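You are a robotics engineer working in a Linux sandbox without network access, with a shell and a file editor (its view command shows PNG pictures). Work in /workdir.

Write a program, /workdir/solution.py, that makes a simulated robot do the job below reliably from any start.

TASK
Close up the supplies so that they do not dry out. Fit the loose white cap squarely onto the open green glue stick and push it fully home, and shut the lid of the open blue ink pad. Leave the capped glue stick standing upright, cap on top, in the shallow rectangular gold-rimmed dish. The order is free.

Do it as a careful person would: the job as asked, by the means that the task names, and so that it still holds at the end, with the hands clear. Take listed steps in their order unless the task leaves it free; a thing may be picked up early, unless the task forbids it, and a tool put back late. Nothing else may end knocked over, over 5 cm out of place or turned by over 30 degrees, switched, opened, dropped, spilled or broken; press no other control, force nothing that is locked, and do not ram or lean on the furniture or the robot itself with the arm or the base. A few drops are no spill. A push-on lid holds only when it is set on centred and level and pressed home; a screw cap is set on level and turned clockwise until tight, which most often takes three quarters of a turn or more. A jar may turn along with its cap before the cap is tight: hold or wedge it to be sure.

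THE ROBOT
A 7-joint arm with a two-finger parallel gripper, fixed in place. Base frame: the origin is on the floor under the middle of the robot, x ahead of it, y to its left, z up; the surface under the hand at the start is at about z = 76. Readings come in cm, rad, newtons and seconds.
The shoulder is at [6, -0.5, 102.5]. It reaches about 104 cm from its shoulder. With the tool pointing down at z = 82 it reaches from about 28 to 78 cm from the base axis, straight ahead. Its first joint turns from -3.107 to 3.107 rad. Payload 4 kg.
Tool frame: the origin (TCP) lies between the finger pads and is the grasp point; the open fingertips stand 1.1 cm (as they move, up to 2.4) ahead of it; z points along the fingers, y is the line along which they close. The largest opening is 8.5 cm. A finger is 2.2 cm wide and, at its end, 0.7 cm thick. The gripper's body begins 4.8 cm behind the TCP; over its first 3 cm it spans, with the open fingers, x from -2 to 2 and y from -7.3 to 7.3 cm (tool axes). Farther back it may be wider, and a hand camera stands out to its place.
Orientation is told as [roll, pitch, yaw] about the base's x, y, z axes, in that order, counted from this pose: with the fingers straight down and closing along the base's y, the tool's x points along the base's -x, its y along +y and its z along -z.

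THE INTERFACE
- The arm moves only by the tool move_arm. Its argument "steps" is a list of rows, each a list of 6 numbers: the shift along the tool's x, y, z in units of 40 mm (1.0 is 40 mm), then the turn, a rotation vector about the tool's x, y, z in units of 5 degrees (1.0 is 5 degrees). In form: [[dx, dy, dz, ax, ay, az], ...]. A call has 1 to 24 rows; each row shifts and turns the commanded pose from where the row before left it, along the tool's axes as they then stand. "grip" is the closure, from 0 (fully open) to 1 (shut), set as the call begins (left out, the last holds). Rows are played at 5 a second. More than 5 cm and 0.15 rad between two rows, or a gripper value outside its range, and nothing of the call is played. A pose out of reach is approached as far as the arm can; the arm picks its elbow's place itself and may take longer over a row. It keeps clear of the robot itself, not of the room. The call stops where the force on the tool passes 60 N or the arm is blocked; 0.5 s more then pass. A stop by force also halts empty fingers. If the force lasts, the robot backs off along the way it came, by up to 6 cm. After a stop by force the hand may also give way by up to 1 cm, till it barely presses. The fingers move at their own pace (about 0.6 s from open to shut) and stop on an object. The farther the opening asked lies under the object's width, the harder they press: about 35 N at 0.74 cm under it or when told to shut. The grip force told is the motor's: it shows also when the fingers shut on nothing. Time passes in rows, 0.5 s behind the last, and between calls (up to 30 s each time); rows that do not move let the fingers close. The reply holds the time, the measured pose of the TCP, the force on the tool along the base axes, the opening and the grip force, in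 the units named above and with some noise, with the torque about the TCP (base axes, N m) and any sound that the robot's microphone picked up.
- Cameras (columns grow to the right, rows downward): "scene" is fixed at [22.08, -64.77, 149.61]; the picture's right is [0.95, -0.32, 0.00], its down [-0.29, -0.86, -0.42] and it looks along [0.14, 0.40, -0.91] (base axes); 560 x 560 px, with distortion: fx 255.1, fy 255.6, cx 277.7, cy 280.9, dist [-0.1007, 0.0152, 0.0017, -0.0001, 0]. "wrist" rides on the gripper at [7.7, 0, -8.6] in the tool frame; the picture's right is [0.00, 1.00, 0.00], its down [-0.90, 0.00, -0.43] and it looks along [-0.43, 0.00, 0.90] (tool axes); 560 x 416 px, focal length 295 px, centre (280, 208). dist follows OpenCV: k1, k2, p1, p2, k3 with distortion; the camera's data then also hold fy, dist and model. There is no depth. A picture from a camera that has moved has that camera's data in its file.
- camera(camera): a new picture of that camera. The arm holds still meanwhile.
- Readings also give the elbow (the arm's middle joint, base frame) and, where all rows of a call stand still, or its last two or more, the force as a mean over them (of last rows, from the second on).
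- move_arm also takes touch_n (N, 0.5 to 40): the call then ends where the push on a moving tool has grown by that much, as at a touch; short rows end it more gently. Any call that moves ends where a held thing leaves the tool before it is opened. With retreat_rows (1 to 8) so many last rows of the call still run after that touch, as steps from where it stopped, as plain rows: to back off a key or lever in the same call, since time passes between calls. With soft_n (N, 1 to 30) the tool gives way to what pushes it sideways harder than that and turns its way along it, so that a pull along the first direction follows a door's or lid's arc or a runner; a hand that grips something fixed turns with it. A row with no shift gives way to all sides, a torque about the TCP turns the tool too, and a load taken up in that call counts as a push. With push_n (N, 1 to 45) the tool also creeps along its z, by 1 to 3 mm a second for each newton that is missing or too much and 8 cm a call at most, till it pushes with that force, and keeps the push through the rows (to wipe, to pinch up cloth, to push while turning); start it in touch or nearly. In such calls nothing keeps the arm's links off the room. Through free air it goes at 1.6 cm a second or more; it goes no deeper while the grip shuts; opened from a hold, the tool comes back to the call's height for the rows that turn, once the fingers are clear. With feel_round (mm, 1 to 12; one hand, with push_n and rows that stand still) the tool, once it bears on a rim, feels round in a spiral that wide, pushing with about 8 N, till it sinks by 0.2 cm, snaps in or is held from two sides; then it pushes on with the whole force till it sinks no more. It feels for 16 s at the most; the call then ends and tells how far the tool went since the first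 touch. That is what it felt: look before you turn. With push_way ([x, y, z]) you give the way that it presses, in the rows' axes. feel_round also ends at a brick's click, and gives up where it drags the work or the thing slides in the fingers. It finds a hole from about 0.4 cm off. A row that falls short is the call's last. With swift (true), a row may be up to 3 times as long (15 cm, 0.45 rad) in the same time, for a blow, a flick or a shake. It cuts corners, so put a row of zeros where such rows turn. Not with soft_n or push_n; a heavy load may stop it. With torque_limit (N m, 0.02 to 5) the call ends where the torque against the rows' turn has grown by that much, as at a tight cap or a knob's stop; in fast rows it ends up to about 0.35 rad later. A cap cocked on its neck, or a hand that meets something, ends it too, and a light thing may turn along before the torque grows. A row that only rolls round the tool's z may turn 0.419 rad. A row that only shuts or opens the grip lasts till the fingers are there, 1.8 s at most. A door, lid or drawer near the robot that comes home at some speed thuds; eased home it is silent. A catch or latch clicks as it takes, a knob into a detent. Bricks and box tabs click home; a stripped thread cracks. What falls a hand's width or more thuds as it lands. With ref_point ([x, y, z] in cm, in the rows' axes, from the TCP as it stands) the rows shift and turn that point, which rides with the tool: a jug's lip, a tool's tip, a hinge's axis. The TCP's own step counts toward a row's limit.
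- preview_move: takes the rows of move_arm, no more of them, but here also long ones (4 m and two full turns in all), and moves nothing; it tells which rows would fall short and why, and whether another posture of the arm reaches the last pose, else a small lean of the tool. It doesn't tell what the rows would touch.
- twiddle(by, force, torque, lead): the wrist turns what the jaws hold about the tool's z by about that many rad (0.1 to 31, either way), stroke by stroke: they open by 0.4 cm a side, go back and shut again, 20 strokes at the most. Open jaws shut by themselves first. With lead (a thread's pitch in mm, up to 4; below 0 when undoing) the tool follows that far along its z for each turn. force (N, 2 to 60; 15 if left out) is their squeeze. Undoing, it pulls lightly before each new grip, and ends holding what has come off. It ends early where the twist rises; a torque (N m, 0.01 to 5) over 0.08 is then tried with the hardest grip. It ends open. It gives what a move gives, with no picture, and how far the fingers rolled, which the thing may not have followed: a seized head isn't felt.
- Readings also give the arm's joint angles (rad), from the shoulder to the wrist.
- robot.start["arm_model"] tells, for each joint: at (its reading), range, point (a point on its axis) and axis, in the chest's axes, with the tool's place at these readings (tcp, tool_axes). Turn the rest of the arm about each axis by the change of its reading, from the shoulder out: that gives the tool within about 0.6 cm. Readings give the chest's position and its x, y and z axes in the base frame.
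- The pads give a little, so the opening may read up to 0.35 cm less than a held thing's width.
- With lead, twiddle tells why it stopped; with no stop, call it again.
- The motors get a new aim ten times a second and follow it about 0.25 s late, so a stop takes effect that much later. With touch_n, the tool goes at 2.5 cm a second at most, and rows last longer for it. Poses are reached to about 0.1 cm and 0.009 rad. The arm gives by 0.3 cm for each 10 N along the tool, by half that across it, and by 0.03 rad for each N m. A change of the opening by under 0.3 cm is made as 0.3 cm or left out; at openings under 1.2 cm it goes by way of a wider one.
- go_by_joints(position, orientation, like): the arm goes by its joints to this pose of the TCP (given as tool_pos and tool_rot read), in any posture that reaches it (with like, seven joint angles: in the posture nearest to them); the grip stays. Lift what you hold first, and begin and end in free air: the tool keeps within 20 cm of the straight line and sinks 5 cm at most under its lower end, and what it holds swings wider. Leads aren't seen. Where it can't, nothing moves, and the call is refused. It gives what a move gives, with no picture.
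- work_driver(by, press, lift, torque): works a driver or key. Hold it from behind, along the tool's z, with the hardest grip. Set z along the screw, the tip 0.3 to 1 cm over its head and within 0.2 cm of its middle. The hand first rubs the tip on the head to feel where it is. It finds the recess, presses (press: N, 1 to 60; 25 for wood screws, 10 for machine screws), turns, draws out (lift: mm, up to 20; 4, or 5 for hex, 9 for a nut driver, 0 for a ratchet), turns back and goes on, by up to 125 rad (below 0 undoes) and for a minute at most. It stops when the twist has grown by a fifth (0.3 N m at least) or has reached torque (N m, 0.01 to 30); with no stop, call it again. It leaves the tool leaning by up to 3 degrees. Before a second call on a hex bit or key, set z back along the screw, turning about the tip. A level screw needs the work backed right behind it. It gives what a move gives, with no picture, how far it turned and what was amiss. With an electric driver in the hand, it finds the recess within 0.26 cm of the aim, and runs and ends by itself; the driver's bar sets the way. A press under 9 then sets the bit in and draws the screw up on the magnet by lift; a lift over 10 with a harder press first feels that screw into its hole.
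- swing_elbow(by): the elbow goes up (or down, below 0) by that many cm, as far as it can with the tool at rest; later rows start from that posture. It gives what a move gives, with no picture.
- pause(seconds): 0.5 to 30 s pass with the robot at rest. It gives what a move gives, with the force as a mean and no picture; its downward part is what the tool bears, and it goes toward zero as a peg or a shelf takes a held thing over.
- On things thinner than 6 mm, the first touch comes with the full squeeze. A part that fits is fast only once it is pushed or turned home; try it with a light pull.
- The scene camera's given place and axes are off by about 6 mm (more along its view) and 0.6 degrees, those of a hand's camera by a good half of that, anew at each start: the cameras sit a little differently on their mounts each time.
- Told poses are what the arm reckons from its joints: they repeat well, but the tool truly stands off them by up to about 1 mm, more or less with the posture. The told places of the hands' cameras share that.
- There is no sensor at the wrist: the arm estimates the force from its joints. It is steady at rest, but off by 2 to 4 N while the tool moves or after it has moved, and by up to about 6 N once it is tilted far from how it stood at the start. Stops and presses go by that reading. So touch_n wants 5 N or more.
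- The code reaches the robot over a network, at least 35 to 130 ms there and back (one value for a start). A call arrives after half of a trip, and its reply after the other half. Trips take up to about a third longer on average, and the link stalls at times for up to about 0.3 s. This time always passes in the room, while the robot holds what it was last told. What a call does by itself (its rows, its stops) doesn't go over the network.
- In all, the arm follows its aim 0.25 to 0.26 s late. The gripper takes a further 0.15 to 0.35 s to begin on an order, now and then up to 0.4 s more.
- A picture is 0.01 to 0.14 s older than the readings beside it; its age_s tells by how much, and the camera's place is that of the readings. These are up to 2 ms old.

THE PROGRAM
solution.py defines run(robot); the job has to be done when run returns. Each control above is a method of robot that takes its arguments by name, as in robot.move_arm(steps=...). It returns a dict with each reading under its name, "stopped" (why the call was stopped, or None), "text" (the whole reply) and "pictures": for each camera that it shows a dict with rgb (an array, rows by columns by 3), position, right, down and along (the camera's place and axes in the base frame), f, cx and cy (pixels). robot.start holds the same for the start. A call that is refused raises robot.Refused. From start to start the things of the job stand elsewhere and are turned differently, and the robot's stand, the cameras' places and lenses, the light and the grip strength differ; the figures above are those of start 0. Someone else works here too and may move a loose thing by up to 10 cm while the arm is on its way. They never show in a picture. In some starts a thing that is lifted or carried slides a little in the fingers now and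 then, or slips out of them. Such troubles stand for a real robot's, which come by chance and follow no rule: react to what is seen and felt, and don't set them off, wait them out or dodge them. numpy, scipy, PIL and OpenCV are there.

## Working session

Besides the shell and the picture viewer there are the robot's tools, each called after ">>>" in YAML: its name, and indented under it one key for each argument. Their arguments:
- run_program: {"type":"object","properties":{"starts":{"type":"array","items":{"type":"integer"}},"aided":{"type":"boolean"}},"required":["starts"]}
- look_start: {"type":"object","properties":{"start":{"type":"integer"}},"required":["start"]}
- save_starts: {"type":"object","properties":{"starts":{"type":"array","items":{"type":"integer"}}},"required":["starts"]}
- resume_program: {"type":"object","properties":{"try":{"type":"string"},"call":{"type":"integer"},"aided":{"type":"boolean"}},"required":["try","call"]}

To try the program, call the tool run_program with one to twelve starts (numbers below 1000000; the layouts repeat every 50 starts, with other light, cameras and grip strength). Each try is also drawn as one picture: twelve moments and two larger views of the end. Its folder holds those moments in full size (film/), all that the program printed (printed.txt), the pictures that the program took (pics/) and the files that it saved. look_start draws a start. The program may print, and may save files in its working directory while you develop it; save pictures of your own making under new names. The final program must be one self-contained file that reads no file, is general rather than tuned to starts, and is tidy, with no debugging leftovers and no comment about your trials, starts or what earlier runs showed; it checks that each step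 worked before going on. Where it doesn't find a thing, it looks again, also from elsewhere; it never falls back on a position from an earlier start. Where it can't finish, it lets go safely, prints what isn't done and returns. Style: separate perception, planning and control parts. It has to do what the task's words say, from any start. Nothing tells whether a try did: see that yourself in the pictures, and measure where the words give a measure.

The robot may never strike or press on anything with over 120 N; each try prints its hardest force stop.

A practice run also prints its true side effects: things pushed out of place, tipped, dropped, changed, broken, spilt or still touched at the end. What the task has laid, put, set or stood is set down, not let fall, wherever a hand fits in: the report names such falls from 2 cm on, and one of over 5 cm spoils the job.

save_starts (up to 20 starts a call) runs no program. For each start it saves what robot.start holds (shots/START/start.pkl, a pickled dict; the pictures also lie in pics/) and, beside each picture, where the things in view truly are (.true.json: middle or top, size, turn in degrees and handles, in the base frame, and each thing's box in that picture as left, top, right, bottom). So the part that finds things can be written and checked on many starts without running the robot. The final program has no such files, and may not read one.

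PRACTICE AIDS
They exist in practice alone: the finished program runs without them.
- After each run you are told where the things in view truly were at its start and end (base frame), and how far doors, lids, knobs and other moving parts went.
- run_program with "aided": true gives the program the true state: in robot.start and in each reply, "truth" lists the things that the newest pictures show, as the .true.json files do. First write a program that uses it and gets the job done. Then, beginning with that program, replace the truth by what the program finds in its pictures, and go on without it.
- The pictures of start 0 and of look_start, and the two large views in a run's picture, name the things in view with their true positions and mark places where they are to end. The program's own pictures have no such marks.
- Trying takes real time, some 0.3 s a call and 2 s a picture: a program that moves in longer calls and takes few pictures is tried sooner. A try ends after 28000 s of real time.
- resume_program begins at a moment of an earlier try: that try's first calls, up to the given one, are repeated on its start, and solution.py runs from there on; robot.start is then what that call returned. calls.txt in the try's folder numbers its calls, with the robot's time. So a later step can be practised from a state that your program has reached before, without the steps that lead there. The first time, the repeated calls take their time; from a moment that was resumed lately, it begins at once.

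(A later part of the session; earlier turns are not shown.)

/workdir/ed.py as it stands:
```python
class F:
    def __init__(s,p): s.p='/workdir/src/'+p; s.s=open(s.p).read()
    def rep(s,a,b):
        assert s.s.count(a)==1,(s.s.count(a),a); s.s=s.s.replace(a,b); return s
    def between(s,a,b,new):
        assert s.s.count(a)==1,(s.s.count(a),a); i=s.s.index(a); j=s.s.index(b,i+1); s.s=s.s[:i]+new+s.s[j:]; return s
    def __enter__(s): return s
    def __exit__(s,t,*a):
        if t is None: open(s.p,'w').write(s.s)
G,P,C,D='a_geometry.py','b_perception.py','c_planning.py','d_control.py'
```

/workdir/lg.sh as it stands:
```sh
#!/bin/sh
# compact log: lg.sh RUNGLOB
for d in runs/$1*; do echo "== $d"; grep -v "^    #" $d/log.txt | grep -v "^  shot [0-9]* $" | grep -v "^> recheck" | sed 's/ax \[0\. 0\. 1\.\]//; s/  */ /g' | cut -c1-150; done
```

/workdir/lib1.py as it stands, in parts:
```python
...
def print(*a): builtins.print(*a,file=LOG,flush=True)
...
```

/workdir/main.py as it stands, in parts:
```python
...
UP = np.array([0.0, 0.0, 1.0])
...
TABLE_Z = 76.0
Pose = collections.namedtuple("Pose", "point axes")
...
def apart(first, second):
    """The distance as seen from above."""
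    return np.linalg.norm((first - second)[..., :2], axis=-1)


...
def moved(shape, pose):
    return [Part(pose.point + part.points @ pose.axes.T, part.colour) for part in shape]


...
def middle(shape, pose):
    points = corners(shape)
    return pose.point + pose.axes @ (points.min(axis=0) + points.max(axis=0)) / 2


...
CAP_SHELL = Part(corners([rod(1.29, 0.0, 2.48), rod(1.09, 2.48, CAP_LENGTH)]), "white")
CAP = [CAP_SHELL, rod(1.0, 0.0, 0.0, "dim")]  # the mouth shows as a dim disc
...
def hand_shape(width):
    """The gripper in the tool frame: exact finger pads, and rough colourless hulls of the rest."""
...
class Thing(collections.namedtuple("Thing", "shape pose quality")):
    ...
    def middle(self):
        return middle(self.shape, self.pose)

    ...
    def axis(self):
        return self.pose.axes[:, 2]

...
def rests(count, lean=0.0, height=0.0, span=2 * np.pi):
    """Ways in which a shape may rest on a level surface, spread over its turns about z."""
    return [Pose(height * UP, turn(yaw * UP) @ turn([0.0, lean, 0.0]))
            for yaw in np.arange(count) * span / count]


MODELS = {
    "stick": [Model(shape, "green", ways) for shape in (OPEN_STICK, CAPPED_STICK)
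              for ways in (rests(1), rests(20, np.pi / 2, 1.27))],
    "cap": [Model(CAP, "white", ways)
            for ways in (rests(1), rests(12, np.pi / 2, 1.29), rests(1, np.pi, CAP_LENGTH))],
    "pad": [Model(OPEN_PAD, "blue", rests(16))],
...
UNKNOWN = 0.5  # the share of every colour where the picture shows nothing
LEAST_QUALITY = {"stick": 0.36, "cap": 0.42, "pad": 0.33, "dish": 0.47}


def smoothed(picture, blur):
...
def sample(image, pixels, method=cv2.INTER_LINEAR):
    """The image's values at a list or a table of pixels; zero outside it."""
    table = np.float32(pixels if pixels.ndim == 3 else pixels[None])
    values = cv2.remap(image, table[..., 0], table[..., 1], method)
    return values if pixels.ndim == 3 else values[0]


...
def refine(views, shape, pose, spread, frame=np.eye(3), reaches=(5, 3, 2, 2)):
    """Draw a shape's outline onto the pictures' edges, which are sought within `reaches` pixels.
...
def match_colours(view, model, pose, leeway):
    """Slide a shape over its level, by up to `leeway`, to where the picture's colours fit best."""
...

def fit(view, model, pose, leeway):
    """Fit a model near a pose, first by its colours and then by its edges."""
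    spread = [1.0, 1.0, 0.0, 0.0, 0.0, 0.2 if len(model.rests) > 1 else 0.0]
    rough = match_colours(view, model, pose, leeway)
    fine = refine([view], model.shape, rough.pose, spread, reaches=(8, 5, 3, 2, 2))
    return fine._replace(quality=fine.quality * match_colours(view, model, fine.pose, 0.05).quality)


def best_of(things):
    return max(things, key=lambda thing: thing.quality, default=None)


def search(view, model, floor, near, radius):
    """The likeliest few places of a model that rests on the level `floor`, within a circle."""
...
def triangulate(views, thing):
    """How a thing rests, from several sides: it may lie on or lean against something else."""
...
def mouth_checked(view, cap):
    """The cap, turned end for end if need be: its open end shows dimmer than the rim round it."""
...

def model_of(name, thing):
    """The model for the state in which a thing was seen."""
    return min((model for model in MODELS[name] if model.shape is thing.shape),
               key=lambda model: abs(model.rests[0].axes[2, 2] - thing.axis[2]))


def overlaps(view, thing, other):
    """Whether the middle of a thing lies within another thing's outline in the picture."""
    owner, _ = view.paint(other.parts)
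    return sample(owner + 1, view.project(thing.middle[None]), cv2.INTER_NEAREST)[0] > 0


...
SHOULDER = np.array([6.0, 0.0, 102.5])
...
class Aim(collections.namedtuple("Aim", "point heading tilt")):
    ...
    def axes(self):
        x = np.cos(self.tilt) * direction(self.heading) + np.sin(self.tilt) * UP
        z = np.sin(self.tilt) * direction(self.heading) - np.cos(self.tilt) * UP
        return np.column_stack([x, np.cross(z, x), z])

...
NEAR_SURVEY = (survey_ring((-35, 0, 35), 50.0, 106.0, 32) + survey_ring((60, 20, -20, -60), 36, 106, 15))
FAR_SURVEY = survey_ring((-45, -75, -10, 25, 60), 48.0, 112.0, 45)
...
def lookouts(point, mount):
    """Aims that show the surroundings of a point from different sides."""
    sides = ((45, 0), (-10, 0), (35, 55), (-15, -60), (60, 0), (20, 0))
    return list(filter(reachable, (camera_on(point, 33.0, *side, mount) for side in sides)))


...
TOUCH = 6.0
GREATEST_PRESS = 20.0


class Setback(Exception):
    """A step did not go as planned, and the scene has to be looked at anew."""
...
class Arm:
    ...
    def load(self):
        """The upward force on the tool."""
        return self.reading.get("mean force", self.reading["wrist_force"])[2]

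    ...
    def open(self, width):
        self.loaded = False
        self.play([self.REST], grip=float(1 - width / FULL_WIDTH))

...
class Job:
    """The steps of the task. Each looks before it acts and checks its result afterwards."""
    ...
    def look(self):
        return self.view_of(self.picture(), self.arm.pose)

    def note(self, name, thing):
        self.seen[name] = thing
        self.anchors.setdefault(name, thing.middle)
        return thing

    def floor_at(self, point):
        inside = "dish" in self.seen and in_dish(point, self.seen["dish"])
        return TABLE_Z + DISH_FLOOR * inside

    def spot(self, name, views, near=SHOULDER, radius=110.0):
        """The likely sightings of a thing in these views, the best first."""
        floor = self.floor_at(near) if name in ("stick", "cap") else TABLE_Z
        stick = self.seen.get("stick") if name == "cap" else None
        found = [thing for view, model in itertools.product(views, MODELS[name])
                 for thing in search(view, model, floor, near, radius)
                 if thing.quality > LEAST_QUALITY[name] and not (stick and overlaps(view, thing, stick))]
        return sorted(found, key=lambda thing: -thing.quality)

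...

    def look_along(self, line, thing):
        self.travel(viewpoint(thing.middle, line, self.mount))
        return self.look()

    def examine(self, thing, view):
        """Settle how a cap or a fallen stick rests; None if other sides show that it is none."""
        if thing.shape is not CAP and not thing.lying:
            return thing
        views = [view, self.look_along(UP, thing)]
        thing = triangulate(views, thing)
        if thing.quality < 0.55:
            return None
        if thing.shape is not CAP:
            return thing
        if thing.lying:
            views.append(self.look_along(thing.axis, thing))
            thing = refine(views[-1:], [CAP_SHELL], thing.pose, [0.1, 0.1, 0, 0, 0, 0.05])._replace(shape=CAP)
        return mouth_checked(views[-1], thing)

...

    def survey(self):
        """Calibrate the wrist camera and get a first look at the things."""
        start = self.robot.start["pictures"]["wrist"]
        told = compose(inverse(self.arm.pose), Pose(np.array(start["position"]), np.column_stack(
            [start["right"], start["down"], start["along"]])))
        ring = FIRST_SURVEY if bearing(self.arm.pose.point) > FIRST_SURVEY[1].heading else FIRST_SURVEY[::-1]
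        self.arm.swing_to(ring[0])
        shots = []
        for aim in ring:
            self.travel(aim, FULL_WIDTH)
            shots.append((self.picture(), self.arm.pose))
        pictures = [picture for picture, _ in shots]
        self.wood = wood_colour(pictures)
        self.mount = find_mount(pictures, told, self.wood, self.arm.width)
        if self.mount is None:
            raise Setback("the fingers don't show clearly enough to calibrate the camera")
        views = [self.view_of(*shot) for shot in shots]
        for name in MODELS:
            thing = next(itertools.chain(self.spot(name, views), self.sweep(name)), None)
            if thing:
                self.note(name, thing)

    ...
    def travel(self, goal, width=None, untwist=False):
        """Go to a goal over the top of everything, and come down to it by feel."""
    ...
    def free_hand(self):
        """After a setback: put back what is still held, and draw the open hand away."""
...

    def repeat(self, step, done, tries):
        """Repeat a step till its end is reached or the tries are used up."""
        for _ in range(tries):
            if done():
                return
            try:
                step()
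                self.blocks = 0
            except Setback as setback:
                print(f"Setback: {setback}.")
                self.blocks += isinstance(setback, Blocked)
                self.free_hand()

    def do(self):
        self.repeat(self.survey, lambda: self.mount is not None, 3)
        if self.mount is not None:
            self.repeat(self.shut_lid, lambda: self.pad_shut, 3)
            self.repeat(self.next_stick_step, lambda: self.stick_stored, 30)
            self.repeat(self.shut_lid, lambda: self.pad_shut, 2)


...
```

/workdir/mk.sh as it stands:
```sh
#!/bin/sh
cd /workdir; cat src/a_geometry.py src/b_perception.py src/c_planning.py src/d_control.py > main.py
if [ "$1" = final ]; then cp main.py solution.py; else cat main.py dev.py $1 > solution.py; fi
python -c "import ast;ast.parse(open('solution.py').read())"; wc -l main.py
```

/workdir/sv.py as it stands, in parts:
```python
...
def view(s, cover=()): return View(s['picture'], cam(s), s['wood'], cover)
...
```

View /workdir/v/a.png

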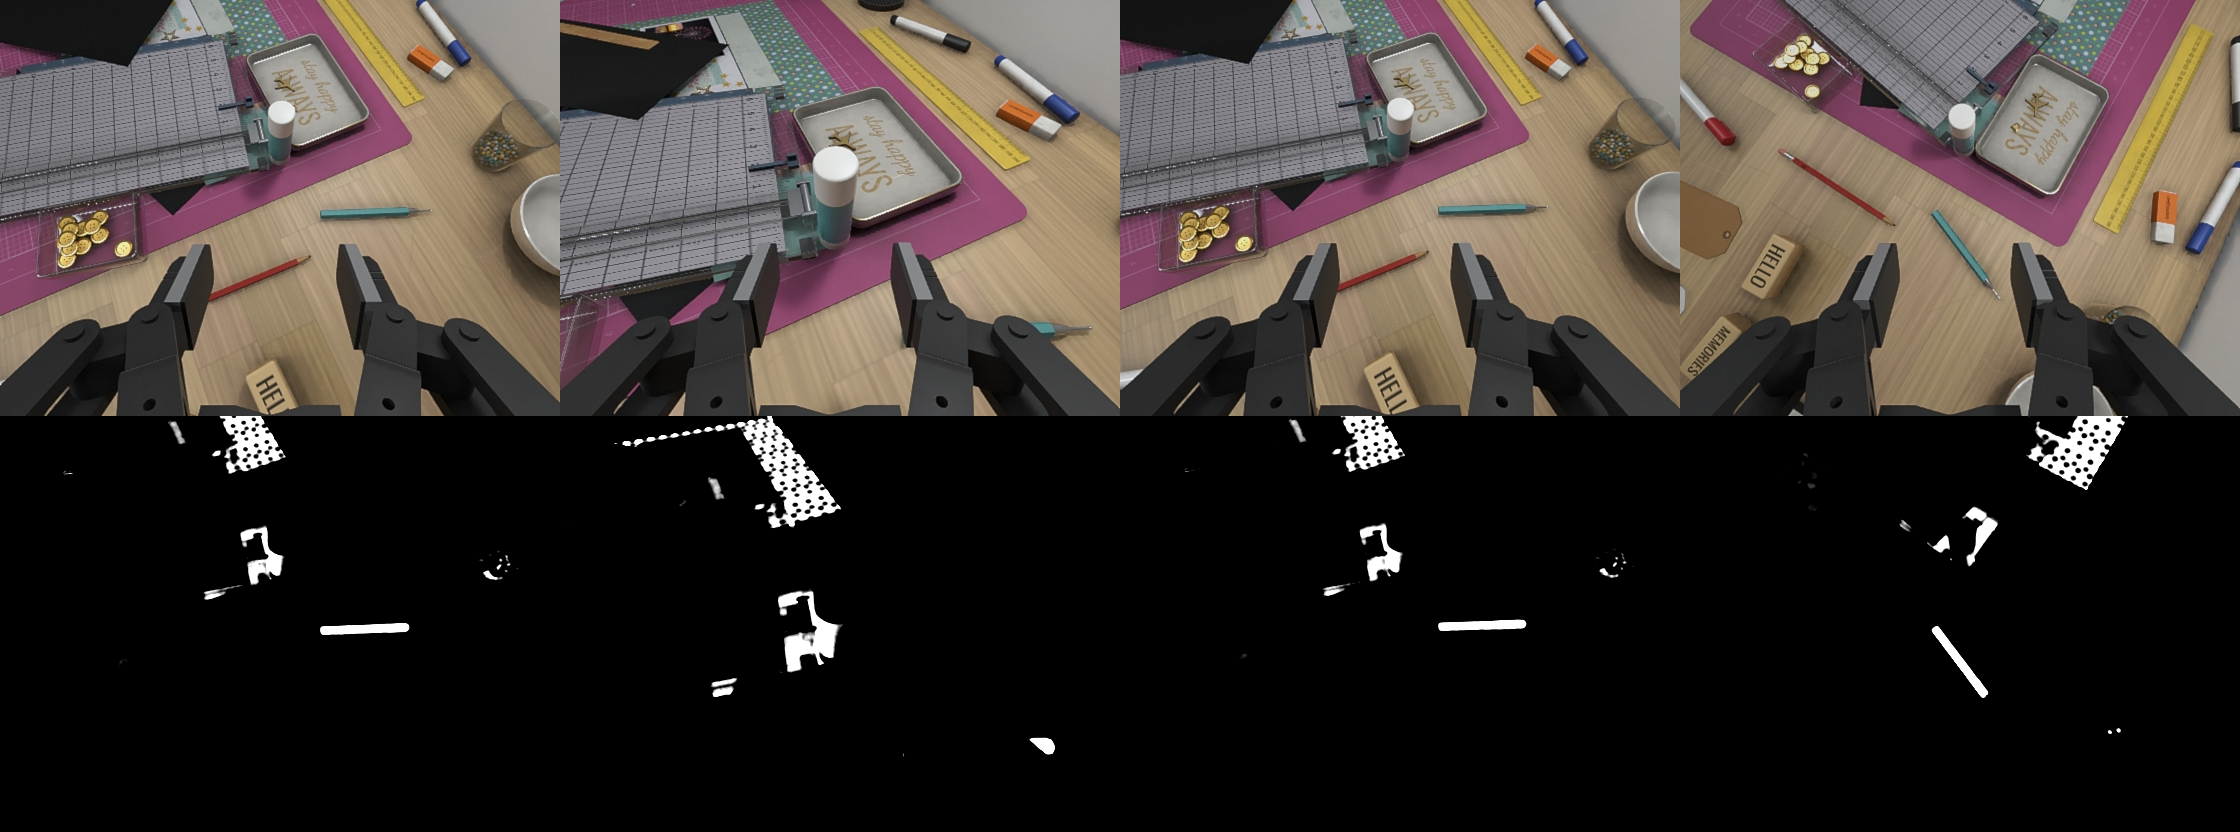

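```bash
cd /workdir; export OMP_NUM_THREADS=1; cat > x.py <<'E'
from sv import *
import main, random, sys
from multiprocessing import Pool
def fit2(view, model, pose, leeway):
    spread = [1.0, 1.0, 0.0, 0.0, 0.0, 0.2 if len(model.rests) > 1 else 0.0]
    rough = match_colours(view, model, pose, leeway)
    fine = refine([view], model.shape, rough.pose, spread, reaches=(8, 5, 3, 2, 2))
    c=match_colours(view, model, fine.pose, 0.05).quality
    OUT.append((fine,c))
    return fine._replace(quality=fine.quality * c)
main.fit=fit2; OUT=[]
def work(d):
    S=pickle.load(open(d+'/shots.pkl','rb')); random.seed(1)
    ids=[i for i,s in enumerate(S) if not s['held'] and i>3 and 'glue stick' in s['truth']]
    ids=random.sample(ids,min(len(ids),40 if '022_start16' in d else 12)); res=[]
    for i in ids:
        s=S[i]; v=view(s,moved(hand_shape(s['width']),Pose(*s['tool']))); t=np.array(s['truth']['glue stick']['centre'])
        OUT.clear()
        for m in MODELS['stick']: search(v,m,TABLE_Z,SHOULDER,110)
        tr=[(f.quality*c,f.quality,c) for f,c in OUT if apart(f.middle,t)<3.5]
        if tr: res.append((1,d[5:],i,*max(tr),np.linalg.norm(t-v.camera.point)))
        for f,c in OUT:
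            if apart(f.middle,t)>6: res.append((0,d[5:],i,f.quality*c,f.quality,c,np.linalg.norm(f.middle-v.camera.point),f.lying,f.middle.round(0)))
    return res
ds=[d for p in ('018','020','021','022') for d in sorted(glob.glob('runs/%s*'%p))]
R=sum(Pool(2).map(work,ds,1),[])
pickle.dump(R,open('R.pkl','wb'))
T=[r for r in R if r[0]]; Fs=[r for r in R if not r[0]]
print(len(T),len(Fs))
for r in sorted(T,key=lambda r:r[3])[:30]: print('T',r[1],r[2],np.round(r[3:7],2))
for r in sorted(Fs,key=lambda r:-r[3])[:15]: print('F',r[1],r[2],np.round(r[3:7],2),r[7:])
print()
for r in sorted(Fs,key=lambda r:-r[4])[:15]: print('F',r[1],r[2],np.round(r[3:7],2),r[7:])
E
timeout 560 python -u x.py
```

```text
196 547
T 022_start22 16 [ 0.07  0.25  0.26 27.31]
T 020_start26 11 [ 0.09  0.31  0.28 25.33]
T 022_start18 16 [ 0.09  0.28  0.33 26.01]
T 020_start41 10 [ 0.09  0.31  0.3  23.45]
T 020_start41 37 [ 0.11  0.33  0.35 40.74]
T 020_start37 10 [ 0.13  0.44  0.29 31.53]
T 022_start16 239 [ 0.19  0.41  0.46 33.1 ]
T 020_start41 29 [ 0.2   0.67  0.3  40.97]
T 022_start16 210 [ 0.21  0.33  0.64 33.24]
T 018_start24 10 [ 0.23  0.73  0.32 26.32]
T 022_start16 347 [ 0.26  0.48  0.54 33.15]
T 018_start49 9 [ 0.27  0.72  0.38 21.26]
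T 021_start14 16 [ 0.28  0.76  0.37 30.6 ]
T 018_start49 10 [ 0.28  0.84  0.34 18.58]
T 020_start37 8 [ 0.3   0.88  0.34 29.74]
T 021_start42 12 [ 0.32  0.71  0.45 27.13]
T 020_start13 11 [ 0.36  0.76  0.47 18.76]
T 020_start13 10 [ 0.36  0.69  0.52 21.46]
T 021_start35 16 [ 0.39  0.81  0.48 31.2 ]
T 020_start13 6 [ 0.4   0.59  0.68 27.75]
T 021_start42 164 [ 0.4   0.55  0.73 16.16]
T 021_start42 186 [ 0.4   0.54  0.73 16.29]
T 021_start42 175 [ 0.4   0.54  0.73 16.27]
T 021_start42 219 [ 0.4   0.55  0.73 16.13]
T 020_start26 10 [ 0.4   0.81  0.5  27.28]
T 020_start13 23 [ 0.41  0.5   0.81 16.81]
T 021_start14 12 [ 0.43  0.78  0.55 26.94]
T 022_start16 128 [ 0.43  0.74  0.58 55.41]
T 022_start22 42 [ 0.43  0.74  0.58 16.36]
T 021_start35 226 [ 0.44  0.68  0.64 16.26]
F 022_start16 264 [ 0.39  0.72  0.54 71.68] (np.True_, array([ 43., -94.,  77.]))
F 020_start37 47 [ 0.35  0.6   0.58 62.76] (np.True_, array([ 37., -76.,  77.]))
F 020_start26 21 [ 0.34  0.53  0.64 61.13] (np.True_, array([ 79., -26.,  77.]))
F 020_start37 47 [ 0.33  0.53  0.62 62.41] (np.True_, array([ 37., -75.,  77.]))
F 022_start18 35 [ 0.33  0.61  0.54 47.58] (np.True_, array([104., -34.,  77.]))
F 022_start16 210 [ 0.33  0.62  0.53 47.18] (np.True_, array([ 46., -89.,  77.]))
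F 018_start43 22 [ 0.32  0.57  0.56 47.04] (np.True_, array([104., -33.,  77.]))
F 020_start12 79 [ 0.31  0.52  0.6  39.62] (np.True_, array([ 96., -36.,  77.]))
F 022_start22 36 [ 0.31  0.56  0.56 48.93] (np.True_, array([ 96., -36.,  77.]))
F 018_start40 23 [ 0.31  0.56  0.55 50.42] (np.True_, array([  53., -101.,   77.]))
F 022_start16 128 [ 0.31  0.58  0.53 70.09] (np.True_, array([ 41., -92.,  77.]))
F 022_start16 128 [ 0.31  0.57  0.54 70.46] (np.True_, array([ 42., -93.,  77.]))
F 018_start43 22 [ 0.3   0.51  0.6  50.88] (np.True_, array([109., -33.,  77.]))
F 018_start49 22 [ 0.3   0.56  0.53 46.77] (np.True_, array([ 49., -98.,  77.]))
F 022_start16 264 [ 0.3   0.56  0.54 69.85] (np.True_, array([ 41., -92.,  77.]))

F 020_start37 22 [ 0.22  0.92  0.24 29.34] (np.False_, array([ 39., -33.,  80.]))
F 022_start16 256 [ 0.18  0.77  0.23 57.94] (np.True_, array([ 43., -71.,  77.]))
F 022_start16 132 [ 0.23  0.74  0.31 58.91] (np.True_, array([ 41., -72.,  77.]))
F 022_start16 264 [ 0.39  0.72  0.54 71.68] (np.True_, array([ 43., -94.,  77.]))
F 022_start22 39 [ 0.26  0.72  0.36 40.65] (np.False_, array([105., -37.,  81.]))
F 022_start16 239 [ 0.23  0.71  0.33 44.59] (np.False_, array([ 44., -96.,  80.]))
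F 022_start16 256 [ 0.24  0.7   0.34 59.28] (np.True_, array([ 41., -73.,  77.]))
F 018_start24 10 [ 0.18  0.69  0.26 18.34] (np.False_, array([ 54., -23.,  81.]))
F 020_start26 23 [ 0.18  0.64  0.29 46.95] (np.False_, array([ 98., -32.,  81.]))
F 020_start26 23 [ 0.18  0.64  0.28 47.13] (np.False_, array([ 98., -32.,  80.]))
F 022_start16 347 [ 0.21  0.63  0.34 45.35] (np.False_, array([ 45., -96.,  80.]))
F 020_start26 24 [ 0.26  0.63  0.41 44.27] (np.True_, array([101., -23.,  77.]))
F 022_start18 28 [ 0.19  0.63  0.31 55.85] (np.True_, array([ 82., -22.,  77.]))
F 022_start16 210 [ 0.33  0.62  0.53 47.18] (np.True_, array([ 46., -89.,  77.]))
F 022_start16 210 [ 0.19  0.61  0.32 45.47] (np.False_, array([ 45., -90.,  81.]))
```

```bash
cd /workdir; cat > e.py <<'E'
from ed import *
with F(P) as f:
    f.between("def model_of(name, thing):", "def overlaps(", '''def refit(view, name, known, leeway):
    """A known thing measured anew; None if it does not show within `leeway` of its place."""
    model = min((model for model in MODELS[name] if model.shape is known.shape),
                key=lambda model: abs(model.rests[0].axes[2, 2] - known.axis[2]))
    by_colours = fit(view, model, known.pose, leeway)
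    by_edges = fit_edges(view, model, known.pose)
    for thing, least in ((by_colours, 0.8 * LEAST_QUALITY[name]), (by_edges, CLEAR_OUTLINE)):
        if thing.quality > least and apart(thing.middle, known.middle) < leeway:
            return thing
    return None


''')
    f.between("def fit(view, model, pose, leeway):", "def best_of", '''def fit_edges(view, model, pose):
    spread = [1.0, 1.0, 0.0, 0.0, 0.0, 0.2 if len(model.rests) > 1 else 0.0]
    return refine([view], model.shape, pose, spread, reaches=(8, 5, 3, 2, 2))


def fit(view, model, pose, leeway):
    """Fit a model near a pose, first by its colours and then by its edges."""
    fine = fit_edges(view, model, match_colours(view, model, pose, leeway).pose)
    return fine._replace(quality=fine.quality * match_colours(view, model, fine.pose, 0.05).quality)


''')
    f.rep('''"dish": 0.47}
''','''"dish": 0.47}
CLEAR_OUTLINE = 0.68  # the share of an outline on edges that makes up for doubtful colours
''')
with F(D) as f:
    f.between("    def spot(self, name", "    def look_along", '''    def spot(self, name, views, faint=False, near=SHOULDER, radius=110.0):
        """The likely sightings of a thing in these views, the best first."""
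        floor = self.floor_at(near) if name in ("stick", "cap") else TABLE_Z
        stick = self.seen.get("stick") if name == "cap" else None
        least = LEAST_QUALITY[name] * (0.5 if faint else 1.0)
        found = [thing for view, model in itertools.product(views, MODELS[name])
                 for thing in search(view, model, floor, near, radius)
                 if thing.quality > least and not (stick and overlaps(view, thing, stick))]
        return sorted(found, key=lambda thing: -thing.quality)

    def sweep(self, name, faint=False):
        """Yield each likely sighting of a thing while the camera passes over the whole table."""
        for aim in FAR_SURVEY + NEAR_SURVEY if name == "dish" else NEAR_SURVEY + FAR_SURVEY:
            self.travel(aim)
            yield from self.spot(name, [self.look()], faint)

''')
    f.between("    def examine(self", "    def survey(self", '''    def examine(self, name, thing, view):
        """Settle how a cap or a fallen stick rests; None if other sides show that it is none."""
        faint = thing.quality <= LEAST_QUALITY[name]
        if not (faint or name == "cap" or thing.lying):
            return thing
        views = [view, self.look_along(UP, thing)]
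        if name in ("pad", "dish"):
            return refit(views[-1], name, thing, 1.5)
        thing = triangulate(views, thing)
        if thing.quality < (CLEAR_OUTLINE if faint else 0.55):
            return None
        if name == "stick":
            return thing
        if thing.lying:
            views.append(self.look_along(thing.axis, thing))
            thing = refine(views[-1:], [CAP_SHELL], thing.pose, [0.1, 0.1, 0, 0, 0, 0.05])._replace(shape=CAP)
        return mouth_checked(views[-1], thing)

    def inspect(self, name, near, faint, decoys):
        """Look round a point from up to two sides; the thing if it is there, and a view of it."""
        aims = lookouts(near, self.mount)
        if self.held:
            aims.sort(key=lambda aim: abs(aim.tilt - self.arm.aim.tilt))
        for aim in aims[:2]:
            self.travel(aim)
            view = self.look()
            for guess in self.spot(name, [view], faint, near, 17.0):
                if all(apart(guess.middle, decoy) > 2.0 for decoy in decoys):
                    thing = self.examine(name, guess, view)
                    if thing:
                        return self.note(name, thing), view
                    decoys.append(guess.middle)
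        return None, None

    def locate(self, name):
        """Get a close look at a thing: first where it was last seen, then wherever it shows.
        Faint sightings are followed up only if no clear one turns out true."""
        last = [self.seen.pop(name)] if name in self.seen else []
        for faint in (False, True):
            decoys = []
            for guess in itertools.chain(last, self.sweep(name, faint)):
                if all(apart(guess.middle, decoy) > 2.0 for decoy in decoys):
                    thing, view = self.inspect(name, guess.middle, faint, decoys)
                    if thing:
                        return thing, view
                    decoys.append(guess.middle)
        raise Setback(f"the {name} is nowhere to be seen")

    def recheck(self, name, leeway):
        """Measure a thing again from where the hand is; None if it is not where it was."""
        thing = refit(self.look(), name, self.seen[name], leeway)
        return thing and self.note(name, thing)

''')
    f.between("    def repeat(self", "    def do(self", '''    def repeat(self, step, done, tries):
        """Repeat a step till its end is reached, the tries are used up or it keeps failing alike."""
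        setbacks = collections.Counter()  # since the step last went well
        for _ in range(tries):
            if done() or max(setbacks.values(), default=0) >= 6:
                return
            try:
                step()
                setbacks.clear()
                self.blocks = 0
            except Setback as setback:
                print(f"Setback: {setback}.")
                setbacks[str(setback)] += 1
                self.blocks += isinstance(setback, Blocked)
                self.free_hand()

''')
E
python e.py; grep -n "model_of" src/*; cat sc_drop.py; grep -n "^> locate dish" -B3 runs/022_start16/log.txt | sed -n 1,12p | cut -c1-120; grep -n "#15[0-9] \|#16[0-9] " runs/022_start16/log.txt | cut -c1-100 | head -20
```

```text
# ---- practice scenario: let the held thing fall once ----
def scenario(spy):
    rng = np.random.default_rng(int(spy.start['pictures']['wrist']['rgb'].sum()))
    state = dict(armed=False, done=False, phase=PHASES[int(rng.integers(len(PHASES)))], share=rng.uniform(.25, .8))
    L('PLAN', state); builtins.print('drop in', state['phase'])
    f = getattr(Job, state['phase'])
    def g(self, *a):
        state['armed'] = True
        try: return f(self, *a)
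        finally: state['armed'] = False
    setattr(Job, state['phase'], g)
    play = Arm.play
    def play2(self, rows, **o):
        if state['armed'] and not state['done'] and self.loaded and len(rows) >= 7 and 'touch_n' not in o:
            state['done'] = True; k = min(max(4, int(state['share'] * len(rows))), 23); L('DROP')
            play(self, rows[:k]); play(self, rows[k:k + 2], grip=0.6); play(self, [self.REST] * 3, grip=0.8)
            self.target = self.pose; return False
        return play(self, rows, **o)
    Arm.play = play2
228-    #150 move n=7 {'touch_n': 8.0} [59.58, -27.9, 81.63] F [-1.9, -1.4, 0.8] w 5.17 0.0 q [-0.5, 0.9, 0.0, 2.2, 0.0,
229-    #151 move n=1 {'grip': 0.8} [59.57, -27.9, 81.63] F [-1.8, -1.4, 0.8] w 2.48 39.9 q [-0.5, 0.9, 0.0, 2.2, 0.0, -
230-    #152 move n=2  [59.57, -27.9, 81.63] F [-1.8, -1.4, 0.8] w 2.48 40.0 q [-0.5, 0.9, 0.0, 2.2, 0.0, -1.0, -0.0] t 
231:> locate dish
--
254-  shot 37 
255-> examine
256-  note stick capped q0.36 mid [ 34.63 -75.24  81.27] ax [0. 0. 1.] TRUE [34.8, -75.7, 80.5] tilt 4
257:> locate dish
228:    #150 move n=7 {'touch_n': 8.0} [59.58, -27.9, 81.63] F [-1.9, -1.4, 0.8] w 5.17 0.0 q [-0.5,
229:    #151 move n=1 {'grip': 0.8} [59.57, -27.9, 81.63] F [-1.8, -1.4, 0.8] w 2.48 39.9 q [-0.5, 0
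230:    #152 move n=2  [59.57, -27.9, 81.63] F [-1.8, -1.4, 0.8] w 2.48 40.0 q [-0.5, 0.9, 0.0, 2.2,
232:    #154 move n=24  [30.49, -64.39, 88.57] F [-1.3, -0.4, 3.4] w 2.48 39.9 q [-1.1, 0.8, 0.2, 2.
233:    #155 move n=4  [28.8, -65.89, 88.65] F [-1.6, -1.9, 3.0] w 2.48 39.7 q [-1.1, 0.8, 0.2, 1.9,
239:    #158 move n=8  [34.86, -75.54, 87.65] F [-3.2, 0.4, 2.9] w 2.48 39.6 q [-1.1, 0.9, 0.2, 1.5,
240:    #159 move n=6 {'touch_n': 12.0} [34.88, -75.57, 84.43] F [-0.9, -1.7, 4.4] w 2.48 39.5 q [-1
241:    #160 move n=3 {'touch_n': 12.0} [34.76, -75.4, 84.48] F [-0.8, -2.3, 2.3] w 2.48 39.6 q [-1.
243:    #162 move n=16 {'touch_n': 6.0} [34.79, -75.48, 82.02] F [-2.9, -0.8, 4.7] w 2.48 39.6 q [-1
244:    #163 move n=3  [34.74, -75.39, 82.03] F [-2.6, -1.7, 3.0] w 2.48 39.7 q [-1.1, 1.0, 0.2, 1.5
248:    #165 move n=1 {'grip': 0.61} [34.75, -75.39, 82.02] F [-2.5, -1.9, 2.6] w 3.36 0.0 q [-1.1, 
249:    #166 move n=1 {'grip': 0.34} [34.75, -75.39, 82.02] F [-2.5, -1.8, 2.6] w 5.56 0.1 q [-1.1, 
250:    #167 move n=7  [32.84, -70.51, 85.01] F [-1.3, -1.4, 2.7] w 5.56 0.0 q [-1.1, 0.9, 0.2, 1.7,
251:    #168 move n=3  [32.92, -70.55, 84.96] F [-2.5, -1.8, 2.8] w 5.56 0.1 q [-1.1, 0.9, 0.2, 1.7,
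```

```bash
cd /workdir; cat > e.py <<'E'
from ed import *
with F(D) as f:
    f.rep('''        if name in ("pad", "dish"):
            return refit(views[-1], name, thing, 1.5)
''','')
    f.rep('''        for faint in (False, True):
''','''        for faint in (False, True) if name in HANDLED else (False,):
''')
    f.rep('''if name in ("stick", "cap") else TABLE_Z''','''if name in HANDLED else TABLE_Z''')
    f.rep('''GREATEST_PRESS = 20.0
''','''GREATEST_PRESS = 20.0
HANDLED = ("stick", "cap")  # these get carried, and so may fall anywhere
''')
E
python e.py; cat > scen.py <<'E'

def scenario(spy):
    Job.shut_lid = lambda self: setattr(self, 'pad_shut', True)
    sw = Job.sweep
    Job.sweep = lambda self, name, faint=False: iter([]) if name in ('pad', 'cap') else sw(self, name, faint)
E
./mk.sh scen.py; sed -n 160,175p runs/022_start16/calls.txt | cut -c1-100
```

```text
1542 main.py
160 332.8 s move_arm
161 332.9 s camera
162 338.2 s move_arm
163 339.4 s move_arm
164 339.6 s camera
165 342.7 s move_arm
166 344.0 s move_arm
167 346.0 s move_arm
168 347.2 s move_arm
169 347.4 s preview_move
170 350.0 s move_arm
171 350.1 s camera
172 356.7 s preview_move
173 358.7 s move_arm
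174 358.8 s camera
175 361.4 s move_arm
```

>>> resume_program:
  try: "022_start16"
  call: 170
  aided: true

```text
start 16: the program ran to its end; ended at 350 s after 0 calls; force stops 0; side effects: none; picture: runs/023_start16/film.png
truly, at the start (base frame, cm): glue stick middle [50.1, -11.4, 80.1], turned -121.0 degrees; blue ink pad lid middle [64.6, -41.5, 80.5], turned to 110.1 degrees (shut 0.0, open 150.0); gold-rimmed dish middle [35.2, -85.9, 77.1], turned 135.0 degrees; crepe glue eraser middle [12.7, -33.9, 76.5], turned 147.0 degrees; memories stamp middle [19.1, -44.5, 77.5], turned 130.0 degrees; red ink pad lid middle [6.5, -48.7, 77.6], turned to -0.0 degrees (shut 0.0, open 150.0); red ink pad middle [6.4, -48.8, 76.7], turned 135.0 degrees; white chipboard tag middle [26.9, -35.4, 76.1], turned 126.0 degrees; hello stamp middle [26.2, -51.6, 77.5], turned 139.0 degrees; spray cleaner trigger middle [-18.2, -58.6, 98.5], turned to -0.0 degrees (shut 0.0, open 20.0); brown chipboard tag middle [33.9, -42.4, 76.1], turned 142.0 degrees; spray cleaner middle [-14.8, -60.1, 89.5], turned -25.0 degrees; daylight lamp switch rocker middle [-17.6, -68.6, 106.3], turned to 7.0 degrees (shut -7.0, open 7.0)
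truly, at the end (base frame, cm): glue stick middle [34.8, -75.7, 80.5], turned -175.0 degrees; blue ink pad lid middle [68.7, -37.4, 77.6], turned to -0.0 degrees (shut 0.0, open 150.0); gold-rimmed dish middle [35.2, -85.9, 77.1], turned 135.0 degrees; hello stamp middle [26.2, -51.6, 77.5], turned 139.0 degrees; glue stick cap middle [34.7, -75.5, 84.3], turned 109.0 degrees; pencil middle [33.9, -59.4, 76.4], turned -137.0 degrees; ball-tipped scoring stylus middle [22.0, -72.9, 76.4], turned 23.0 degrees; memories stamp middle [19.1, -44.5, 77.5], turned 130.0 degrees; gold button middle [46.8, -59.0, 76.8], turned -106.0 degrees; brown chipboard tag middle [33.9, -42.4, 76.1], turned 142.0 degrees; red marker cap middle [44.2, -47.0, 76.8], turned 121.0 degrees; camper card middle [40.4, -75.2, 76.6], its own corners [[46.7, -74.7, 76.5], [41.7, -69.0, 76.7], [34.0, -75.7, 76.3], [39.0, -81.4, 76.4]], 100% lying open; black offcut middle [46.9, -69.0, 76.6], its own corners [[52.3, -67.5, 76.5], [43.8, -64.3, 76.3], [41.4, -70.4, 76.5], [50.0, -73.7, 76.5]], 100% lying open; card with little trees middle [40.2, -76.1, 76.5], its own corners [[46.5, -75.2, 76.4], [41.2, -69.8, 76.7], [33.9, -76.9, 76.3], [39.2, -82.4, 76.3]], 100% lying open; clear charm box middle [50.0, -59.1, 77.6], turned 123.0 degrees; gold button middle [50.0, -59.4, 76.8], turned -123.0 degrees
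truly, parts that move: blue ink pad lid turns from 0 (shut) to 150 (open) degrees: 110.1 at the start, -0 to 110.1 on the way, -0 at the end; red ink pad lid turns from 0 (shut) to 150 (open) degrees: -0 at the start, -0 to -0 on the way, -0 at the end; spray cleaner trigger turns from 0 (shut) to 20 (open) degrees: -0 at the start, -0 to -0 on the way, -0 at the end; daylight lamp switch rocker turns from -7 (shut) to 7 (open) degrees: 7 at the start, 7 to 7 on the way, 7 at the end; trimmer rail turns from 0 (shut) to 100 (open) degrees: -0 at the start, -0 to -0 on the way, -0 at the end; width stop slides from 0 (shut) to 90 (open) mm: 0 at the start, 0 to 0 on the way, 0 at the end
= f(self, *a)
             ~^^^^^^^^^^
  File "solution.py", line 1196, in survey
    start = self.robot.start["pictures"]["wrist"]
            ~~~~~~~~~~~~~~~~~~~~~~~~~~~~^^^^^^^^^
KeyError: 'wrist'

t=350 calls=0 pics=0 cpu=0
```

```bash
cd /workdir; cat >> scen.py <<'E'
    spy.start['pictures']['wrist'] = spy.camera(camera='wrist')['pictures']['wrist']
E
./mk.sh scen.py
```

```text
1542 main.py
```

>>> resume_program:
  try: "022_start16"
  call: 170
  aided: true

```text
start 16: the program ran to its end; ended at 3507 s after 1636 calls; force stops 0; side effects: none; picture: runs/024_start16/film.png
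truly, at the start (base frame, cm): glue stick middle [50.1, -11.4, 80.1], turned -121.0 degrees; blue ink pad lid middle [64.6, -41.5, 80.5], turned to 110.1 degrees (shut 0.0, open 150.0); gold-rimmed dish middle [35.2, -85.9, 77.1], turned 135.0 degrees; crepe glue eraser middle [12.7, -33.9, 76.5], turned 147.0 degrees; memories stamp middle [19.1, -44.5, 77.5], turned 130.0 degrees; red ink pad lid middle [6.5, -48.7, 77.6], turned to -0.0 degrees (shut 0.0, open 150.0); red ink pad middle [6.4, -48.8, 76.7], turned 135.0 degrees; white chipboard tag middle [26.9, -35.4, 76.1], turned 126.0 degrees; hello stamp middle [26.2, -51.6, 77.5], turned 139.0 degrees; spray cleaner trigger middle [-18.2, -58.6, 98.5], turned to -0.0 degrees (shut 0.0, open 20.0); brown chipboard tag middle [33.9, -42.4, 76.1], turned 142.0 degrees; spray cleaner middle [-14.8, -60.1, 89.5], turned -25.0 degrees; daylight lamp switch rocker middle [-17.6, -68.6, 106.3], turned to 7.0 degrees (shut -7.0, open 7.0)
truly, at the end (base frame, cm): glue stick middle [32.8, -86.3, 80.8], turned 155.0 degrees; blue ink pad lid middle [68.7, -37.4, 77.6], turned to -0.0 degrees (shut 0.0, open 150.0); gold-rimmed dish middle [35.1, -86.2, 77.1], turned 136.0 degrees; ball-tipped scoring stylus middle [22.0, -72.9, 76.4], turned 23.0 degrees; glue stick cap middle [32.8, -86.3, 84.6], turned 80.0 degrees; pencil middle [33.9, -59.4, 76.4], turned -137.0 degrees; camper card middle [40.3, -75.2, 76.6], its own corners [[46.7, -74.7, 76.5], [41.6, -69.0, 76.7], [34.0, -75.8, 76.3], [39.1, -81.4, 76.4]], 100% lying open; card with little trees middle [40.2, -76.1, 76.5], its own corners [[46.5, -75.2, 76.4], [41.2, -69.9, 76.7], [33.9, -77.0, 76.3], [39.3, -82.4, 76.3]], 100% lying open; peach striped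 card middle [41.0, -76.6, 76.3], its own corners [[47.3, -75.6, 76.3], [41.8, -70.3, 76.5], [34.7, -77.6, 76.3], [40.2, -82.9, 76.3]], 100% lying open; gold diamond charm middle [35.6, -82.9, 76.8], turned 161.0 degrees; width stop middle [41.8, -80.4, 78.0], slid to 0.0 (shut 0.0, open 9.0); black offcut middle [46.9, -69.0, 76.6], its own corners [[52.3, -67.7, 76.5], [43.8, -64.3, 76.3], [41.4, -70.4, 76.5], [49.9, -73.8, 76.5]], 100% lying open; hello stamp middle [26.2, -51.6, 77.5], turned 139.0 degrees; gold aeroplane middle [37.9, -86.3, 76.8], turned 158.0 degrees; clear charm box middle [50.0, -59.1, 77.6], turned 123.0 degrees; gold button middle [50.0, -59.4, 76.8], turned -123.0 degrees
truly, parts that move: blue ink pad lid turns from 0 (shut) to 150 (open) degrees: 110.1 at the start, -0 to 110.1 on the way, -0 at the end; red ink pad lid turns from 0 (shut) to 150 (open) degrees: -0 at the start, -0 to -0 on the way, -0 at the end; spray cleaner trigger turns from 0 (shut) to 20 (open) degrees: -0 at the start, -0 to -0 on the way, -0 at the end; daylight lamp switch rocker turns from -7 (shut) to 7 (open) degrees: 7 at the start, 7 to 7 on the way, 7 at the end; width stop slides from 0 (shut) to 90 (open) mm: 0 at the start, 0 to 0 on the way, 0 at the end; trimmer rail turns from 0 (shut) to 100 (open) degrees: -0 at the start, -0 to -0 on the way, -0 at the end; swing-out ruler turns from 0 (shut) to 90 (open) degrees: -0 at the start, -0 to 0.1 on the way, 0.1 at the end
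Setback: the cap does not go home.
Setback: the fingers met something on their way to the stick.
Setback: the cap does not go home.
Setback: the aim is out of reach.
Setback: the aim is out of reach.
Setback: the aim is out of reach.
Setback: the aim is out of reach.
Setback: the fingers met something on their way to the stick.
Setback: the stick is no longer where it was.
Setback: there is no clear way to take the fallen stick.
Setback: the aim is out of reach.
Setback: the stick is no longer where it was.
Setback: there is no clear way to take the fallen stick.
Setback: the stick is no longer where it was.
Setback: the aim is out of reach.
Setback: the stick is no longer where it was.
Setback: the stick is no longer where it was.
Setback: the aim is out of reach.
Done.
t=3507 calls=1636 pics=474 cpu=1019
```

```bash
cd /workdir; ./lg.sh 024_start16 | grep -v "^> examine\|^< examine None\|^> free_hand" | cut -c1-140 | head -120
```

```text
== runs/024_start16
> survey
 note stick capped q0.52 mid [ 34.6 -75.74 80.68] TRUE [34.8, -75.7, 80.5] tilt 4
 note cap cap q0.42 mid [ 67.81 -33.45 77.29] ax [-0.7 -0.72 0. ] TRUE [34.7, -75.5, 84.3] tilt 4
 note dish dish q0.63 mid [ 35.03 -85.86 77.95] TRUE [35.2, -85.9, 77.1] tilt 0
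> locate stick
 note stick capped q0.37 mid [ 34.74 -75.55 80.68] TRUE [34.8, -75.7, 80.5] tilt 4
> press_loose_cap
> take_by_cap
> pick stick
 note stick capped q0.80 mid [ 34.65 -75.5 80.68] TRUE [34.8, -75.7, 80.5] tilt 4
 note stick capped q0.29 mid [ 34.63 -75.5 80.68] TRUE [34.8, -75.7, 80.5] tilt 4
> press_home
 shot 15 held cap q0.91 mid [ 34. -75.77 86.36] ax [-0. -0. 1.] TRUE [34.0, -75.8, 86.6] tilt 4
< press_home False
< press_loose_cap raised Setback('the cap does not go home')
> lower_onto
 shot 16 held cap q0.91 mid [ 34.62 -75.43 86.15] ax [-0. -0. 1.] TRUE [34.7, -75.4, 86.4] tilt 3
 shot 17 held cap q0.92 mid [ 34.57 -75.46 84.01] ax [-0. 0. 1.] TRUE [34.6, -75.5, 84.3] tilt 4
< lower_onto True
> let_go
> locate stick
 note stick capped q0.68 mid [ 42.26 -71.1 77.52] ax [-0.83 -0.56 -0.02] TRUE [34.7, -75.8, 80.5] tilt 4
> stand_up stick
> pick stick
 note stick capped q0.71 mid [ 42.7 -70.92 77.52] ax [-0.83 -0.55 -0.02] TRUE [34.7, -75.8, 80.5] tilt 4
 note stick capped q0.70 mid [ 42.78 -70.86 77.52] ax [-0.83 -0.55 -0.02] TRUE [34.7, -75.8, 80.5] tilt 4
< pick raised Blocked('the fingers met something on their way to the stick')
< stand_up raised Blocked('the fingers met something on their way to the stick')
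> locate stick
 note stick capped q0.37 mid [ 34.53 -75.84 80.68] TRUE [34.6, -75.8, 80.5] tilt 4
> press_loose_cap
> take_by_cap
> pick stick
 note stick capped q0.77 mid [ 34.39 -75.62 80.68] TRUE [34.6, -75.8, 80.5] tilt 4
 note stick capped q0.90 mid [ 34.38 -75.61 80.68] TRUE [34.6, -75.8, 80.5] tilt 4
> press_home
 shot 47 held cap q0.98 mid [ 33.74 -75.47 86.35] ax [-0. 0. 1.] TRUE [33.8, -75.5, 86.5] tilt 2
< press_home False
< press_loose_cap raised Setback('the cap does not go home')
> lower_onto
 shot 48 held cap q0.94 mid [ 34.38 -75.55 86.34] ax [-0. 0. 1.] TRUE [34.4, -75.5, 86.5] tilt 2
 shot 49 held cap q0.99 mid [ 34.39 -75.6 84.16] ax [-0. 0. 1.] TRUE [34.4, -75.6, 84.3] tilt 2
< lower_onto True
> let_go
> locate stick
 preview row 2, 3 (row 2: joint 4 at its end (1 is at the shoulder); short by 23.3 cm and 0.506 rad; no clear posture reaches the last pose 
< examine raised Blocked('the aim is out of reach')
< locate raised Blocked('the aim is out of reach')
> locate stick
 preview row 2, 3 (row 2: joint 4 at its end (1 is at the shoulder); short by 18.8 cm and 0.681 rad; no clear posture reaches the last pose 
< examine raised Blocked('the aim is out of reach')
< locate raised Blocked('the aim is out of reach')
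> locate stick
 preview row 2, 3 (row 2: joint 4 at its end (1 is at the shoulder); short by 19.7 cm and 0.628 rad; no clear posture reaches the last pose 
< examine raised Blocked('the aim is out of reach')
< locate raised Blocked('the aim is out of reach')
> locate stick
 preview row 2, 3 (row 2: joint 4 at its end (1 is at the shoulder); short by 23.3 cm and 0.506 rad; no clear posture reaches the last pose 
< examine raised Blocked('the aim is out of reach')
< locate raised Blocked('the aim is out of reach')
> locate stick
 note stick capped q0.40 mid [ 34.21 -75.5 80.68] TRUE [34.3, -75.5, 80.5] tilt 3
> press_loose_cap
> take_by_cap
> pick stick
 note stick capped q0.34 mid [ 34.09 -75.39 80.68] TRUE [34.3, -75.5, 80.5] tilt 3
 note stick capped q0.31 mid [ 34.09 -75.34 80.68] TRUE [34.3, -75.5, 80.5] tilt 3
> press_home
 shot 195 held cap q0.86 mid [ 33.54 -74.92 86.35] TRUE [33.6, -74.9, 86.7] tilt 1
< press_home True
> lower_onto
 shot 196 held capped q0.86 mid [ 34.01 -75.34 83. ] TRUE [34.0, -75.3, 82.8] tilt 1
 shot 197 held capped q0.87 mid [ 33.99 -75.44 80.6 ] TRUE [34.0, -75.4, 80.4] tilt 0
< lower_onto True
> let_go
> locate stick
 note stick capped q0.68 mid [ 42.25 -71.13 77.48] ax [-0.83 -0.56 -0.03] TRUE [33.9, -75.3, 80.5] tilt 3
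> stand_up stick
> pick stick
 note stick capped q0.70 mid [ 42.69 -70.95 77.48] ax [-0.83 -0.56 -0.03] TRUE [33.9, -75.3, 80.5] tilt 3
 note stick capped q0.70 mid [ 42.81 -70.9 77.48] ax [-0.83 -0.56 -0.03] TRUE [33.9, -75.3, 80.5] tilt 3
< pick raised Blocked('the fingers met something on their way to the stick')
< stand_up raised Blocked('the fingers met something on their way to the stick')
> locate stick
 note stick capped q0.45 mid [ 33.83 -75.36 80.68] TRUE [33.9, -75.3, 80.5] tilt 3
> carry_to_dish
> pick stick
 note stick capped q0.31 mid [ 33.87 -75.38 80.68] TRUE [33.9, -75.3, 80.5] tilt 3
< recheck None
< pick raised Setback('the stick is no longer where it was')
< carry_to_dish raised Setback('the stick is no longer where it was')
> locate stick
 note stick capped q0.67 mid [ 46.27 -89.63 77.26] ax [ 0.78 0.62 -0.12] TRUE [33.9, -75.3, 80.5] tilt 3
> stand_up stick
< stand_up raised Setback('there is no clear way to take the fallen stick')
> locate stick
 preview row 2, 3 (row 2: joint 7 at its end (1 is at the shoulder); short by 12.8 cm and 0.524 rad; no clear posture reaches the last pose 
< examine raised Blocked('the aim is out of reach')
< locate raised Blocked('the aim is out of reach')
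> locate stick
 note stick capped q0.45 mid [ 33.83 -75.25 80.68] TRUE [33.9, -75.3, 80.5] tilt 3
> carry_to_dish
> pick stick
 note stick capped q0.38 mid [ 33.77 -75.34 80.68] TRUE [33.9, -75.3, 80.5] tilt 3
< recheck None
< pick raised Setback('the stick is no longer where it was')
< carry_to_dish raised Setback('the stick is no longer where it was')
> locate stick
 note stick capped q0.66 mid [ 46.26 -89.54 77.34] ax [ 0.78 0.62 -0.12] TRUE [33.9, -75.3, 80.5] tilt 3
> stand_up stick
< stand_up raised Setback('there is no clear way to take the fallen stick')
> locate stick
 note stick capped q0.64 mid [ 36.71 -74.94 76.47] ax [0.82 0.57 0.06] TRUE [33.9, -75.3, 80.5] tilt 3
> stand_up stick
> pick stick
< recheck None
< pick raised Setback('the stick is no longer where it was')
< stand_up raised Setback('the stick is no longer where it was')
> locate stick
```

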